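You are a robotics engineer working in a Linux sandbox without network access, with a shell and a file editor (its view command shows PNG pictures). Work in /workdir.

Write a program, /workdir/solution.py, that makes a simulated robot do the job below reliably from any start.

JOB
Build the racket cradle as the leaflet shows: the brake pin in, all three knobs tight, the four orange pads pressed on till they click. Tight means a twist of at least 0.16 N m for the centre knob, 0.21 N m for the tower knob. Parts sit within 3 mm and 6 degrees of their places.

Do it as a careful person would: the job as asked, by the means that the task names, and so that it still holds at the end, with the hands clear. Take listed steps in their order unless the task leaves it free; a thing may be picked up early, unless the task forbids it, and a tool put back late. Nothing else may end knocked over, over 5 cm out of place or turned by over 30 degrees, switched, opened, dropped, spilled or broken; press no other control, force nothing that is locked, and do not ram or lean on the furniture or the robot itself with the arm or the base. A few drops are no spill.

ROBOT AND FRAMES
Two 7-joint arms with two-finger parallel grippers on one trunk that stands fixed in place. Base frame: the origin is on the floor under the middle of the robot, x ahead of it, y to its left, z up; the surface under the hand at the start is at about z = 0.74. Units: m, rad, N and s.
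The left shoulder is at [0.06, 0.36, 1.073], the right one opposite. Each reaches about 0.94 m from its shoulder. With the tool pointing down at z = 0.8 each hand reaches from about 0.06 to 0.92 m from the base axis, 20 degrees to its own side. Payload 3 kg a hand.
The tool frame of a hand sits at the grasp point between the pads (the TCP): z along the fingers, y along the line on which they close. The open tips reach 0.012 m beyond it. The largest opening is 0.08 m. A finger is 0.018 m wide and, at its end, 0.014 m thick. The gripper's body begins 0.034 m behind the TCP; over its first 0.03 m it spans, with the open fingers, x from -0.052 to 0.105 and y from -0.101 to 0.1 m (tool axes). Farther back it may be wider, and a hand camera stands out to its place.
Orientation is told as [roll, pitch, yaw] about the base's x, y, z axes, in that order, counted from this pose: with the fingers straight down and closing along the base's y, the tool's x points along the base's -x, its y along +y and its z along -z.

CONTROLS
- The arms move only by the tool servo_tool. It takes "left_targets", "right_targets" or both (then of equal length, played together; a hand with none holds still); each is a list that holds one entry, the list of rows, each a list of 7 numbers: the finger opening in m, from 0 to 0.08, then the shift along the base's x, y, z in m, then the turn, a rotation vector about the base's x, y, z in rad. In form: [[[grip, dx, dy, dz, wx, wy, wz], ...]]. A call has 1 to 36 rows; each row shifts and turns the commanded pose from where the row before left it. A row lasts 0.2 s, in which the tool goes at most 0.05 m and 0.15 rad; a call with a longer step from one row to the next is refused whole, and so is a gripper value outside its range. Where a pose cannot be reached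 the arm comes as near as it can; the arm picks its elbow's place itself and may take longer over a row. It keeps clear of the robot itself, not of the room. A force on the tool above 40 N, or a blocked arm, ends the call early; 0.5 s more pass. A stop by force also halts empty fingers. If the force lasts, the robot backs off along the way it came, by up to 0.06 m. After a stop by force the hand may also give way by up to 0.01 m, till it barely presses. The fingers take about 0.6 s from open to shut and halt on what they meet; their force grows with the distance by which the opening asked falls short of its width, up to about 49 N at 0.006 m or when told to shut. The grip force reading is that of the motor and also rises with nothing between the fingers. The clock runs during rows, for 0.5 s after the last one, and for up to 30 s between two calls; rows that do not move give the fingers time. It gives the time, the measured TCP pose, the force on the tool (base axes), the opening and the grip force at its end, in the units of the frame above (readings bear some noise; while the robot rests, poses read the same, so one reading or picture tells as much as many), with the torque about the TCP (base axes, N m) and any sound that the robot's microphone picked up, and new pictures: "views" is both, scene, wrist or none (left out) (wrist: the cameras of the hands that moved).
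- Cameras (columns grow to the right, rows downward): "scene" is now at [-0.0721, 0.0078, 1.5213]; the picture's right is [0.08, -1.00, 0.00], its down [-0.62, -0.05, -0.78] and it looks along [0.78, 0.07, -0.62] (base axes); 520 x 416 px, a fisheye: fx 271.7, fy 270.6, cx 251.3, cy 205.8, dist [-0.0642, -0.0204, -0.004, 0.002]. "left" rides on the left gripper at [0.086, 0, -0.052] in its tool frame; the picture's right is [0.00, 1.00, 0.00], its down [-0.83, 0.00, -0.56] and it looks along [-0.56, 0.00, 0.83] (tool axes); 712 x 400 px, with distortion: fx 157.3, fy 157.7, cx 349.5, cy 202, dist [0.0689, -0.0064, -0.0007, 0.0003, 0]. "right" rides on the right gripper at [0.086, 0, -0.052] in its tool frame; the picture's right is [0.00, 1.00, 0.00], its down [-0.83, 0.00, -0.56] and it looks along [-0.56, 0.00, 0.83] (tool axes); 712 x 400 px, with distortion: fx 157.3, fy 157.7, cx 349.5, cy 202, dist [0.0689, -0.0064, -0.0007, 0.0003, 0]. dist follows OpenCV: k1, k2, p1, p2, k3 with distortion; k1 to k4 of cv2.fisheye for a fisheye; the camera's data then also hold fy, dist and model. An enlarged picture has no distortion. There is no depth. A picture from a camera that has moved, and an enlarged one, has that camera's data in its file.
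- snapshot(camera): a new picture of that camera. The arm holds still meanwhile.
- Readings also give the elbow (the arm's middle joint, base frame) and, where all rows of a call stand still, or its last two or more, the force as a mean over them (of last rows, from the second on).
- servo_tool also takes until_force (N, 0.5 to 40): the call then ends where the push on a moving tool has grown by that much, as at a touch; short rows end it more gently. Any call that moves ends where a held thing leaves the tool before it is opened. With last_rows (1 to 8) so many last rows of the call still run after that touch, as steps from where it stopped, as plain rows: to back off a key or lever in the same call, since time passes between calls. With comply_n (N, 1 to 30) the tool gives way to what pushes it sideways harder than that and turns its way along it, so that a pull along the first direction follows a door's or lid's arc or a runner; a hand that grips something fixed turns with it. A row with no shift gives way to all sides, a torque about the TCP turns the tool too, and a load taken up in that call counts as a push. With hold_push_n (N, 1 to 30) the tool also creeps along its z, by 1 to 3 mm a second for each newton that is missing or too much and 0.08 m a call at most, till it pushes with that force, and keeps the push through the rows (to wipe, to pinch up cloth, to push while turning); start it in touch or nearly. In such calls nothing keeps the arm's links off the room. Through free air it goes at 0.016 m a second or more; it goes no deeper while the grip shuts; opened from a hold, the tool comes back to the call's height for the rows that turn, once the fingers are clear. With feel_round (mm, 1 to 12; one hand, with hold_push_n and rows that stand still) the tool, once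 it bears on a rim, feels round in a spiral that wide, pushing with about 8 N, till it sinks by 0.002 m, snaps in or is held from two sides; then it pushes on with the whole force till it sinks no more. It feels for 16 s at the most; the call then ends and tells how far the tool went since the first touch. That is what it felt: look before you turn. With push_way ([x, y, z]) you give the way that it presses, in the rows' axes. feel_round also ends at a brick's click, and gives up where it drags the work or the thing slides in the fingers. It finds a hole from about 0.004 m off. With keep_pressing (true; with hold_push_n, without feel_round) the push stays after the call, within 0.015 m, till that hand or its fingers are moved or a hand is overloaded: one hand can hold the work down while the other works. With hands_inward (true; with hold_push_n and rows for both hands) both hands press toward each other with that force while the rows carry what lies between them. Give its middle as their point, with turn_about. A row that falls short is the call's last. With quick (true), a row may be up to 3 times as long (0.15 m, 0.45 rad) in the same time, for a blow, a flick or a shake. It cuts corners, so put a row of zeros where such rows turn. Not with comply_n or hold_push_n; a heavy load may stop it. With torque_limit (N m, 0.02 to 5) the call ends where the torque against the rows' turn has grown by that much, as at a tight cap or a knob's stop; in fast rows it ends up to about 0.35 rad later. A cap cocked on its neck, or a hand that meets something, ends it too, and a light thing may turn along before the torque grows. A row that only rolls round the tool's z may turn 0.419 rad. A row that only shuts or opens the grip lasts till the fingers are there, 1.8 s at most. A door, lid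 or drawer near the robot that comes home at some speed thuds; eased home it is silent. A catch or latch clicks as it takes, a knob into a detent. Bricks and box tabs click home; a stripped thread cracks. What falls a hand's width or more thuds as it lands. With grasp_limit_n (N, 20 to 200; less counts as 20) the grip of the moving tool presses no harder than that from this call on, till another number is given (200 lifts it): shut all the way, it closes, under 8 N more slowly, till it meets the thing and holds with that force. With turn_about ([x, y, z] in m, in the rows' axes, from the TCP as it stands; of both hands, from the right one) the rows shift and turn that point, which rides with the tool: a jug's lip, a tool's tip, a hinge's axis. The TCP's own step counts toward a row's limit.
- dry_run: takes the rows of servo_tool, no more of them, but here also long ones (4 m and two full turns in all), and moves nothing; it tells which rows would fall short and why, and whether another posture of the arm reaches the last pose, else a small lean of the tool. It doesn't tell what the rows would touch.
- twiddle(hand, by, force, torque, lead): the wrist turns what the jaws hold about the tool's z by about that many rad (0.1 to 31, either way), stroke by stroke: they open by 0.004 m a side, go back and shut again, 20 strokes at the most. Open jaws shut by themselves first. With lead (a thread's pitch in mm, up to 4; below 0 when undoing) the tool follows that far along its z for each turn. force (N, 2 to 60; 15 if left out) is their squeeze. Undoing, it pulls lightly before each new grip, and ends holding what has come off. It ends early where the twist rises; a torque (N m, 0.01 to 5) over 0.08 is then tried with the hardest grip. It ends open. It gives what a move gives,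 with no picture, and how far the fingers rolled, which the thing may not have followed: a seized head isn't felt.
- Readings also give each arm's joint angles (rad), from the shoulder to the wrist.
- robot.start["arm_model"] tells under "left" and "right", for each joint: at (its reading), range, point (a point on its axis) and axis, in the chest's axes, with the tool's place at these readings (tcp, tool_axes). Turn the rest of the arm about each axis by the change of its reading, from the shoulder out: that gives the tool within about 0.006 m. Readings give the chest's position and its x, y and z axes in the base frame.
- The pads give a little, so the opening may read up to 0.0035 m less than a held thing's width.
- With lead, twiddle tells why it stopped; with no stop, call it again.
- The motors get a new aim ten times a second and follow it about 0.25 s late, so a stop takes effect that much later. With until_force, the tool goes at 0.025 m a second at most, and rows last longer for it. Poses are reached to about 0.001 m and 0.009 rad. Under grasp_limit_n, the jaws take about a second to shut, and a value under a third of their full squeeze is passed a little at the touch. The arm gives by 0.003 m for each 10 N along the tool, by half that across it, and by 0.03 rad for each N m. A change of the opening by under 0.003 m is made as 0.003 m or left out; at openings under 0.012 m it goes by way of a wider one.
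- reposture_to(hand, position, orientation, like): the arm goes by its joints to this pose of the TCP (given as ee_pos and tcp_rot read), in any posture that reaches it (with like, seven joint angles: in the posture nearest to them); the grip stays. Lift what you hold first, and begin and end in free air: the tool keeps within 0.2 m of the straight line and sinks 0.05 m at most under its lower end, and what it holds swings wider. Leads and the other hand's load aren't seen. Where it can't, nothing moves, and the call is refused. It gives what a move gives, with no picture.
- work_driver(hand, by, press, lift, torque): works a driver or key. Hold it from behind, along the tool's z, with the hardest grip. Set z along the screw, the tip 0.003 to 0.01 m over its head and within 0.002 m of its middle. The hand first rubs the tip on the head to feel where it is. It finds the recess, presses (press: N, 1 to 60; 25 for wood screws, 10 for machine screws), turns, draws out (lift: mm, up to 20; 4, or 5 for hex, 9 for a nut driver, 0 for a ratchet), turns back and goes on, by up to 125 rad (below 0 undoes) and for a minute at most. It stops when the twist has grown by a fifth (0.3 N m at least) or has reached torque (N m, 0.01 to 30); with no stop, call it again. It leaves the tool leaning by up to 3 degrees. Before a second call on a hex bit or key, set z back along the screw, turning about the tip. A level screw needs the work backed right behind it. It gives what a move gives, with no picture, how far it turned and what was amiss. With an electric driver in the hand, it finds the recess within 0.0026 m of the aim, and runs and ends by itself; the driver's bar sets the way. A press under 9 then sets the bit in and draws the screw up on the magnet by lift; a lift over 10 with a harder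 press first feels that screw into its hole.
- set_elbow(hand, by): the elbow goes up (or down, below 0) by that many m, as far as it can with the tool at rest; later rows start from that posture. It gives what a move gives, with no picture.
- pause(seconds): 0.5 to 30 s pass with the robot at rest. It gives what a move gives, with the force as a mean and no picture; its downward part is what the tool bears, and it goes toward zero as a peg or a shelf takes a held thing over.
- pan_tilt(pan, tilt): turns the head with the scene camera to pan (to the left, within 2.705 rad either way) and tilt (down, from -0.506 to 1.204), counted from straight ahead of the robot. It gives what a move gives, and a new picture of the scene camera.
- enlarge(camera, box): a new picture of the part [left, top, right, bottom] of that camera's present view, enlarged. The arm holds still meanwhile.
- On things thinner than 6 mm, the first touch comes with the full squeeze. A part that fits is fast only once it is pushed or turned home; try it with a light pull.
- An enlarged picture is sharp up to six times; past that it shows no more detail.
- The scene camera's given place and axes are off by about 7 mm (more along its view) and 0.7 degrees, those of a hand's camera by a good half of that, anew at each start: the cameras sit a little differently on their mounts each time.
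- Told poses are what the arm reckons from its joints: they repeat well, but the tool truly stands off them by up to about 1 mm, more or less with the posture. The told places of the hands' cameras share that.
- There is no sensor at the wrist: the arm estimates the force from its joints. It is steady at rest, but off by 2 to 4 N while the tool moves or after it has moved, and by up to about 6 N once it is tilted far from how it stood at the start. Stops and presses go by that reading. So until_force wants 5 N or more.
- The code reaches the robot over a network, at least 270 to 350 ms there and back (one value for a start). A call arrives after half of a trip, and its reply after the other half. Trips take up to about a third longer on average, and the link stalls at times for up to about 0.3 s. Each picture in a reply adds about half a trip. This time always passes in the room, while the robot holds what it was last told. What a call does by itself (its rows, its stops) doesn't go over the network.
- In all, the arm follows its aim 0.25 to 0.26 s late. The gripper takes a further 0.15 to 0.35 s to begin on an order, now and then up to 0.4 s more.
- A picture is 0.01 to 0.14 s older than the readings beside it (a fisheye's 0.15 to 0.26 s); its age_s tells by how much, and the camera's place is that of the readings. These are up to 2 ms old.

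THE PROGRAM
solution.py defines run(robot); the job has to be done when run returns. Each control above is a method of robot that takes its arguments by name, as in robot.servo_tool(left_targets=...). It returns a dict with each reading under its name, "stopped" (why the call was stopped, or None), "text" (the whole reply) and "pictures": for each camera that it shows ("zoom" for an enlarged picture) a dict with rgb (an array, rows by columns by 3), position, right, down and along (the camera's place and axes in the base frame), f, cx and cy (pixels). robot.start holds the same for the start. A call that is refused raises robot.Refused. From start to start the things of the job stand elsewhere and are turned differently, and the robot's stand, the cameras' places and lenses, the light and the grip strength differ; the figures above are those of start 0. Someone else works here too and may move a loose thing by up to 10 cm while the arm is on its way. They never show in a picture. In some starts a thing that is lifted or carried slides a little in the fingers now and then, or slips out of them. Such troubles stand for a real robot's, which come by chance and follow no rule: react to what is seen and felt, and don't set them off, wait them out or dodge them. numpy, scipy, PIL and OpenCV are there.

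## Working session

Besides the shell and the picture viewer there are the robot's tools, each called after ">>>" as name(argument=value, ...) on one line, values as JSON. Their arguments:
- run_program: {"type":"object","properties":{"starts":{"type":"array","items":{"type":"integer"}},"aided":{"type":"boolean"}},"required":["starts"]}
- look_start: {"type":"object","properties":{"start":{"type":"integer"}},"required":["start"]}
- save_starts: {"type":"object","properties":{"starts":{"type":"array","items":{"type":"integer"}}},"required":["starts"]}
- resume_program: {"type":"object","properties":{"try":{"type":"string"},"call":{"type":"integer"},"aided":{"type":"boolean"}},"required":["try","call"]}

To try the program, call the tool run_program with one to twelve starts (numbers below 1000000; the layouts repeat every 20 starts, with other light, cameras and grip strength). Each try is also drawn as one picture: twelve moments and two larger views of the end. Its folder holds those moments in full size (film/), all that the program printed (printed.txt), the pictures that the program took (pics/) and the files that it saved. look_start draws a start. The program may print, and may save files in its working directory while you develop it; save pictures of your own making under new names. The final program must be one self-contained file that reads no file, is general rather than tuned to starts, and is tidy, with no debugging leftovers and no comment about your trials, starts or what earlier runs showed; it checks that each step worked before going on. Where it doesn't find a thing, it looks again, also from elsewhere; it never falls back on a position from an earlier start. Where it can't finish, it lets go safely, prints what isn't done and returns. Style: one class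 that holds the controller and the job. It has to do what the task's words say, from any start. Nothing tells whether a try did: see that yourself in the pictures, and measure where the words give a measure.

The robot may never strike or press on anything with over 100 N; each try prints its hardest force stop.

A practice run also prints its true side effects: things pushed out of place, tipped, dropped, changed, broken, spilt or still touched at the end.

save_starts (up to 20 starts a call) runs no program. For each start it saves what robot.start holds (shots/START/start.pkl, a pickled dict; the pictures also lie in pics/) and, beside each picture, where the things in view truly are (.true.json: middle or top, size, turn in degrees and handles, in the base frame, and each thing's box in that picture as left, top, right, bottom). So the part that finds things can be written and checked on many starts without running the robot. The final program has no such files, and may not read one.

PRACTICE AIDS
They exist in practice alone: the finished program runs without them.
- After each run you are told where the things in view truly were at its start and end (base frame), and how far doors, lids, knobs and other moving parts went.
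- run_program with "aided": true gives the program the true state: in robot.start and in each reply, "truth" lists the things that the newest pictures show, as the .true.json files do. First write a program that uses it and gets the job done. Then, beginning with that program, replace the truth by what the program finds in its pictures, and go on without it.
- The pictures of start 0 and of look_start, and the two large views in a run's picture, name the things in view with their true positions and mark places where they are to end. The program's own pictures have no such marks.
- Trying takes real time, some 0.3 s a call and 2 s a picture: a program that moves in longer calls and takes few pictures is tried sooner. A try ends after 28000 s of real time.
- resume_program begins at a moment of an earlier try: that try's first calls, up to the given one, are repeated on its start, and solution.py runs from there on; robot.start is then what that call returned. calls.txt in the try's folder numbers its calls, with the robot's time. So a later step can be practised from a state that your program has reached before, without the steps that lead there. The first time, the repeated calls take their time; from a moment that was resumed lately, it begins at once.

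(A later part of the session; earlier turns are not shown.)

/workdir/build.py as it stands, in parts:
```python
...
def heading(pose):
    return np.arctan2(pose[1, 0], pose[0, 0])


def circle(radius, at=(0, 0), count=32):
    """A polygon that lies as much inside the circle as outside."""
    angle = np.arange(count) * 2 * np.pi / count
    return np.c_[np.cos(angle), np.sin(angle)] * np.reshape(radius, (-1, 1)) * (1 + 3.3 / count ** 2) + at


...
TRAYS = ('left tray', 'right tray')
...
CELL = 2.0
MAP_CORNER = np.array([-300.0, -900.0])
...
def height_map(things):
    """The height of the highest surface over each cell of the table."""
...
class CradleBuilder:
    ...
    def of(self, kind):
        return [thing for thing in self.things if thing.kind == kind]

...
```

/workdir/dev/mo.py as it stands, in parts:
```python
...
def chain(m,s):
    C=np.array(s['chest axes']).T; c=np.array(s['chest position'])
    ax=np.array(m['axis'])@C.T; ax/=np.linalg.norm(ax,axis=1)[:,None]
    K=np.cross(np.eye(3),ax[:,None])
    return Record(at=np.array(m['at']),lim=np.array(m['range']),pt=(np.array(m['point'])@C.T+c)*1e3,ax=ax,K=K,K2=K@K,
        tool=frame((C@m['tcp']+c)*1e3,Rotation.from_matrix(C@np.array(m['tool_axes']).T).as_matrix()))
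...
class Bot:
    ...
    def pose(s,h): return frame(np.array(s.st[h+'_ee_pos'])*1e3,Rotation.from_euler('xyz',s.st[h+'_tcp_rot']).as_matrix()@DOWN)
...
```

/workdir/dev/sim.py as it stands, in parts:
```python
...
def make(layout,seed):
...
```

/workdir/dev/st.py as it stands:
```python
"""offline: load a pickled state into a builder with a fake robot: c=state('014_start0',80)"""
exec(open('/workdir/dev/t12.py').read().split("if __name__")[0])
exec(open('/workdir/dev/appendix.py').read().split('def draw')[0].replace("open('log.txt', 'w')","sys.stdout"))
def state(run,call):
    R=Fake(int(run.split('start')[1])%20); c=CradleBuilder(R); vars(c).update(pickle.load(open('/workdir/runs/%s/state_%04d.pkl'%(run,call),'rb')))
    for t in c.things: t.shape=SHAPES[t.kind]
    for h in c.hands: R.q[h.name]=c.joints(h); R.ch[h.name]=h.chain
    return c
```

```bash
cd /workdir; cat dev/appendix.py; sed -n 1,60p dev/t12.py
```

```text
# ---- development appendix (not part of the final program)
import functools, os, pickle, time, traceback
STOP_AFTER = None
LOG = open('log.txt', 'w')
DEPTH = [0]


def say(*a):
    print('  ' * DEPTH[0] + ' '.join(str(x) for x in a), file=LOG, flush=True)


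def ps(T):
    R = T[:3, :3]
    return '(%.1f %.1f %.1f | yaw %.1f lean %.1f)' % (*T[:3, 3], np.degrees(np.arctan2(R[1, 0], R[0, 0])), np.degrees(lean(T)))


def ts(T):
    R = T[:3, :3]
    return '(%.1f %.1f %.1f | yaw %.1f slant %.1f)' % (*T[:3, 3], np.degrees(np.arctan2(-R[0, 1], R[1, 1])), np.degrees(slant(T)))


def short(x):
    if isinstance(x, Record):
        if hasattr(x, 'chain'): return x.name
        if hasattr(x, 'kind'): return '%s%s s%.2f' % (x.kind, ps(x.pose), getattr(x, 'score', 0))
        if hasattr(x, 'grip'): return 'plan[%s c%.2f take%s w%d o%d early%.1f seat%s]' % (x.hand.name, x.cost, ts(x.grip.tool), x.grip.width, x.grip.opening, x.early, ps(x.seat))
        return 'rec'
    if isinstance(x, np.ndarray):
        return (ts(x) if x[2, 2] < -0.3 else ps(x)) if x.shape == (4, 4) else str(np.round(x, 1).tolist()) if x.size < 7 else 'arr%s' % (x.shape,)
    if isinstance(x, (float, np.floating)): return '%.2f' % x
    if isinstance(x, (list, tuple)): return '[' + ', '.join(short(y) for y in x[:5]) + ']'
    if callable(x): return 'fn'
    return str(x)


def draw(v, things, scale=1):
    im = np.ascontiguousarray((255 * (v.rgb / 255) ** .75).astype(np.uint8)[:, :, ::-1])
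    for t in things:
        E = visible_edges(v, t, things)
        if not len(E): continue
        m = match_edges(v, t.pose, E, 2)
        for u, w, d in zip(m.pixels, m.weight, m.miss):
            cv2.circle(im, tuple(int(x) for x in u * 16), 14, (255, 255, 0) if w > .2 and abs(d) < 1.2 else (255, 0, 255), -1, cv2.LINE_AA, 4)
    return im


class Dev(CradleBuilder):
    count = 0
    pending = None
    usual = set('clock|chest position|chest axes|head pan, tilt'.split('|')) | {a + b for a in ('left_', 'right_') for b in 'ee_pos|tcp_rot|force|torque|gripper_width|grip_force|joint angles|elbow'.split('|')}
    shots = []

    def __init__(self, robot):
        if robot.start['clock'] > 1:
            self.robot, self.readings = robot, dict(robot.start)
        else:
            super().__init__(robot)

    def flush(self):
        if self.pending:
            v, tag = self.pending
            held = [copied(h.held, pose=v.screens[0].pose @ h.grasp) for h in self.hands if h.held and h.name == v.hand]
            rec = dict(n=v.n, tag=tag, hand=v.hand, mount=inverse(v.told) @ v.pose, tool=v.screens[0].pose, width=v.width, tint=v.tint, call=v.call, truth=v.truth,
                       things=[(t.kind, t.pose.copy(), t.score, bool(t.carrier)) for t in self.things], held=[(t.kind, t.pose) for t in held], bounds=self.bounds)
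            self.shots.append(rec)
            pickle.dump(self.shots, open('shots.pkl', 'wb'))
            self.pending = None

    def call(self, control, **a):
        self.flush()
        Dev.count += 1
        try:
            r = super().call(control, **a)
        except Exception as e:
            say('#%d' % Dev.count, control, 'REFUSED', e)
            raise
        self.last = r
        if control != 'enlarge':
            n = a.get('hand') or ('left' if 'left_targets' in a else 'right')
            h = self.left if n == 'left' else self.right
            rows = a.get(n + '_targets', [[]])[0]
            opts = {k: v for k, v in a.items() if not k.endswith('targets') and k not in ('hand', 'like', 'position', 'orientation')}
            extra = [l for l in r['text'].split('\n') if l.strip() and (l.split(':')[0] not in self.usual) and not l.startswith(('truth', 'stopped')) and 'joints allow' not in l and 'mean force' not in l and 'stops so far' not in l]
            say('#%d t%.0f' % (Dev.count, r['clock']), control[:7], n[0], len(rows), opts or '', ts(self.tool(h)), 'w%.1f' % self.width(h),
                'F%s' % np.round(r[n + '_force']).astype(int).tolist(), 'Tz%.2f' % r[n + '_torque'][2], 'q3 %.2f ey%.0f' % (r[n + '_joint angles'][2], r[n + '_elbow'][1] * 1000), (r['stopped'] or '').replace('the force on the tool changed by as much as was asked', 'TOUCH').split('; the commanded')[0], ' | '.join(extra)[:400])
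        return r

    def picture(self, hand, *a, **k):
        v = super().picture(hand, *a, **k)
        v.n, v.hand, v.width, v.tint, v.call, v.truth = len(self.shots), hand.name, self.width(hand), hand.tint, Dev.count, self.last.get('truth')
        tag = '/'.join(f.name for f in traceback.extract_stack() if f.name not in ('wrapped', 'picture', 'run', 'build', 'look', 'mount') and 'solution' in f.filename)
        self.pending = v, tag
        say('#%d picture %d' % (Dev.count, v.n), tag)
        if v.truth:
            now = {(t['name'].split()[-1], tuple(np.round(np.array(t['centre']) * 1000).astype(int).tolist()), int(t['yaw']), int(t['tilt'])) for t in v.truth if 'centre' in t}
            if getattr(Dev, 'truths', None) and now - Dev.truths: say('TRUE', '; '.join('%s %s y%d t%d' % t for t in now - Dev.truths))
            Dev.truths = getattr(Dev, 'truths', set()) | now
        return v

    def mount(self, kind, *a, **k):
        self.flush()
        n = sum(bool(t.carrier) for t in self.things)
        state = {k: v for k, v in vars(self).items() if k not in ('robot', 'last', 'pending')}
        state['readings'] = {k: v for k, v in self.readings.items() if k not in ('pictures', 'truth')}
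        pickle.dump(state, open('state_%04d.pkl' % Dev.count, 'wb'))
        say('=== STEP', n, kind, 'resume at call', Dev.count, 'cpu %.0f' % time.process_time())
        if STOP_AFTER is not None and n >= STOP_AFTER:
            raise LookupError('dev stop')
        return super().mount(kind, *a, **k)

    def survey(self):
        if self.robot.start['clock'] > 1:
            import glob
            def miss(f):
                r = pickle.load(open(f, 'rb'))['readings']
                return sum(np.abs(np.subtract(r[k], self.robot.start[k])).sum() for k in ('left_joint angles', 'right_joint angles')) + abs(r['clock'] - self.robot.start['clock']) / 1000
            RESUME = min(glob.glob('/workdir/runs/*_%s/state_*.pkl' % os.getcwd().split('_')[-1])[::-1], key=miss)
            say('resumed from', RESUME, miss(RESUME))
            vars(self).update(pickle.load(open(RESUME, 'rb')))
            self.readings.update(self.robot.start)
            Dev.count = int(RESUME[-8:-4])
            for t in self.things: t.shape = SHAPES[t.kind]
            for h in self.hands: h.bias = getattr(h, 'bias', np.zeros(3))
            self.clicks = 0
            for t in self.things:
                if t.kind in TIPPING and t.carrier and getattr(t, 'seat', None) is None:
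                    x = np.sign(apply(inverse(t.carrier.pose), t.pose[:3, 3])[0])
                    t.seat = frame((160 * x, 0, 62 if t.kind == 'arm' else 72), rot(0, 0, 0 if x > 0 else np.pi))
            for t in self.of('tower knob'):
                if t.carrier: self.flatten(t)
            return
        super().survey()
        for h in self.hands: say('mount', h.name, np.round(h.mount[:3, 3], 2), np.round(rotvec(h.mount[:3, :3]) * 1000, 1), h.tint)
        say('bounds', self.bounds.round().tolist())
        for t in self.things: say('  found', short(t))


def traced(name):
    f = getattr(Dev, name)

    @functools.wraps(f)
    def wrapped(self, *a, **k):
        say('>', name, *[short(x) for x in a])
        DEPTH[0] += 1
        t = time.process_time()
        try:
            r = f(self, *a, **k)
        except Exception as e:
            say('!', type(e).__name__, e)
            raise
        finally:
            DEPTH[0] -= 1
        after = [short(x) for x in a if isinstance(x, Record) and hasattr(x, 'kind')] if name in AFTER else []
        if name == 'measure_grasp': after = [ps(self.tool(a[0]) @ a[0].grasp), 'in tool', np.round(a[0].grasp[:3, 3], 2), np.round(np.degrees(rotvec(a[0].grasp[:3, :3] @ FINGERS_DOWN)), 1)]
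        if name == 'gauge_grasp': after = ['bias', np.round(a[0].bias, 2), 'in tool', np.round(a[0].grasp[:3, 3], 2)]
        if r is not None or after or time.process_time() - t > 1:
            say('<', name, '' if r is None else short(r), *after, 'cpu %.1f' % (time.process_time() - t) if time.process_time() - t > 1 else '')
        return r
    setattr(Dev, name, wrapped)


AFTER = ('inspect', 'track', 'height_over', 'take')
QUIET = set('arrive draw_up check_hold has_room reaches legs route swing_to call tool joints width play move feel_down lift jaws ground posture_for outline_points routes picture hand_near of loose without effort new_hand carry_along steps build travel look flush survey free_spots'.split())
for _name in [n for n in dir(CradleBuilder) if not n.startswith('_') and n not in QUIET and callable(getattr(CradleBuilder, n)) and not isinstance(vars(CradleBuilder).get(n), staticmethod)]:
    traced(_name)


def run(robot):
    dev = Dev(robot)
    try:
        dev.build()
    except Exception:
        say(traceback.format_exc())
        print(traceback.format_exc()[-700:])
    dev.flush()
    for t in dev.things: say('  end', short(t))
    import resource
    print('calls', Dev.count, 'clock %.0f' % dev.readings['clock'], 'cpu %.0f' % time.process_time(), 'MB', resource.getrusage(0).ru_maxrss // 1000)
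"""offline: random travels with a fake robot that follows min-norm IK"""
exec(open('/workdir/dev/vis.py').read())
import pickle
class Fake:
    class Refused(Exception): pass
    def __init__(s,n):
        s.start=pickle.load(open(f'/workdir/shots/{n}/start.pkl','rb')); s.ch={h:arm_chain(s.start['arm_model'][h],s.start) for h in('left','right')}
        s.q={h:np.array(s.start[h+'_joint angles']) for h in s.ch}; s.n=[0,0]; s.ey=[]
    def reply(s,h):
        T,P,_=forward(s.ch[h],s.q[h]); s.ey.append(P[3][1])
        return {h+'_ee_pos':T[:3,3]/1e3,h+'_tcp_rot':Rotation.from_matrix(T[:3,:3]@FINGERS_DOWN).as_euler('xyz'),h+'_joint angles':s.q[h],'stopped':None,'text':''}
    def servo_tool(s,**a):
        h='left' if 'left_targets' in a else 'right'; T=forward(s.ch[h],s.q[h])[0]; s.n[0]+=1
        for r in a[h+'_targets'][0]:
            T=frame(T[:3,3]+np.array(r[1:4])*1e3,rot(*r[4:])@T[:3,:3]); p=solve(s.ch[h],s.q[h],T,-.01)
            if p: s.q[h]=p.joints
        return dict(s.reply(h),**{h+'_gripper_width':r[0]})
    def reposture_to(s,hand,like,**a):
        s.q[hand]=np.array(like); s.n[1]+=1; return s.reply(hand)
if __name__=='__main__':
  R=Fake(0); c=CradleBuilder(R); c.things=true_things(0)+[thing_of('leaflet',frame((765,120,740)))]; c.bounds=np.array([(287,-600),(1100,746.)])
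  rng=np.random.default_rng(0); bad=0; n=0; t0=time.process_time()
  for i in range(300):
    h=c.hands[i//5%2]; y=rng.uniform(-50,520) if h is c.left else rng.uniform(-400,330)
    G=frame((rng.uniform(300,780),y,rng.uniform(850,1000)),tool_axes(rng.uniform(-3.1,3.1),rng.choice([0,0,0.3,-.3,.7])))
    if not c.reaches(h,G,c.ground(10)) or overlap(c.ground(10),apply(G,hand_points(80)))>-8: continue
    n+=1
    try: c.travel(h,G)
    except RuntimeError as e: bad+=1; print(e,c.tool(h)[:3,3].round(),c.joints(h).round(2),G[:3,3].round(),elbow_up(h.chain,G).joints.round(2))
  print(n,bad,R.n,max(R.ey),(time.process_time()-t0)/n)
```

```bash
cd /workdir; cat > /tmp/t.py <<'E'
exec(open('/workdir/dev/sim.py').read().split("if __name__")[0])
ims=[]
for l in range(20):
    c=make(l,0)
    f=lambda k:'%s(%.0f,%.0f,%.0f)'%(k[:6],*c.of(k)[0].pose[:2,3],np.degrees(heading(c.of(k)[0].pose))) if c.of(k) else k+' none'
    print(l,c.bounds.round().astype(int).tolist(),*[f(k) for k in ('base','bar','leaflet',*TRAYS)],c.missing)
    H=height_map(c.things); im=np.clip((H-740)*4+40,0,255).astype(np.uint8); im=cv2.cvtColor(im,cv2.COLOR_GRAY2BGR)
    for h in c.hands: cv2.circle(im,tuple(int(v) for v in ((h.chain.points[1,:2]-MAP_CORNER)/CELL)[::-1]),10,(0,0,255),-1); cv2.circle(im,tuple(int(v) for v in ((h.chain.points[1,:2]-MAP_CORNER)/CELL)[::-1]),390,(0,0,255),1)
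    a,b=((c.bounds-MAP_CORNER)/CELL).astype(int); cv2.rectangle(im,tuple(int(v) for v in a[::-1]),tuple(int(v) for v in b[::-1]),(0,255,0),1)
    im=np.ascontiguousarray(im[160:700,80:850][::-1,::-1]); cv2.putText(im,str(l),(10,40),0,1.4,(0,255,255),2); ims.append(cv2.resize(im,None,fx=.5,fy=.5,interpolation=cv2.INTER_AREA))
cv2.imwrite('/tmp/a.png',np.vstack([np.hstack(ims[i:i+4]) for i in range(0,20,4)]))
E
python /tmp/t.py
```

```text
0 [[287, -604], [1100, 746]] base(436,152,160) bar(666,98,84) leafle(767,120,9) left t(477,419,2) right (489,-255,0) []
1 [[440, -544], [1100, 766]] base(577,127,130) bar(776,135,78) leafle(897,155,-3) left t(666,463,-1) right (650,-205,0) ['pad']
2 [[390, -611], [1100, 719]] base(549,130,169) bar(722,91,93) leafle(853,96,-19) left t(594,442,7) right (584,-250,-3) []
3 [[441, -545], [1100, 745]] base(670,172,-93) bar(808,129,88) leafle(898,159,-1) left t(647,454,6) right (645,-206,-0) []
4 [[290, -600], [1100, 750]] base(441,172,-149) bar(656,98,101) leafle(778,159,-8) left t(475,452,1) right (490,-255,0) []
5 [[290, -555], [1100, 705]] base(427,144,128) bar(639,141,83) leafle(748,122,-6) left t(511,460,-5) right (489,-205,-0) []
6 [[343, -550], [1100, 790]] base(481,206,-108) bar(691,129,78) leafle(803,73,-6) left t(552,482,-2) right (536,-206,-2) []
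7 [[434, -604], [1100, 726]] base(566,22,-68) bar(768,94,70) leafle(919,170,3) left t(619,439,-4) right (640,-255,0) []
8 [[296, -607], [1100, 753]] base(463,6,15) bar(632,58,94) leafle(735,-0,-3) left t(491,456,-2) right (496,-256,-0) []
9 [[389, -545], [1100, 785]] base(518,30,-91) bar(727,121,100) leafle(833,21,6) left t(615,447,2) right (595,-205,-0) []
10 [[287, -551], [1100, 799]] base(431,83,-117) bar(627,117,102) leafle(745,244,-9) left t(487,475,7) right (494,-206,-0) []
11 [[439, -557], [1100, 763]] base(597,182,-44) bar(812,110,100) leafle(919,160,-5) left t(633,466,8) right (644,-205,-0) []
12 [[435, -551], [1100, 749]] base(623,70,26) bar(808,113,100) leafle(912,163,3) left t(630,492,-4) right (639,-205,-0) []
13 [[537, -563], [1100, 767]] base(706,60,-108) bar(892,115,87) leafle(1015,122,-12) left t(780,450,-6) right (737,-206,-0) ['pad', 'pad', 'pad', 'pad']
14 [[485, -513], [1100, 827]] base(615,221,-28) bar(839,156,96) leafle(942,173,-1) left t(694,511,-2) right (695,-155,-0) ['pad']
15 [[381, -505], [1100, 715]] base(524,221,-98) bar(720,177,72) leafle(853,191,7) left t(585,544,0) right (589,-154,0) []
16 [[434, -505], [1100, 805]] base(645,141,-61) bar(817,170,89) leafle(900,128,5) left t(636,538,2) right (643,-155,0) []
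17 [[242, -754], [1100, 596]] base(414,1,114) bar(593,-104,86) leafle(308,-94,0) left t(446,283,7) right (445,-404,-0) ['pad']
18 [[436, -552], [1100, 778]] base(568,168,19) bar(773,119,86) leafle(880,77,9) left t(648,461,1) right (645,-205,-0) []
19 [[344, -499], [1100, 851]] base(551,199,95) bar(715,164,98) leafle(828,222,1) left t(538,536,5) right (545,-155,-0) []
```

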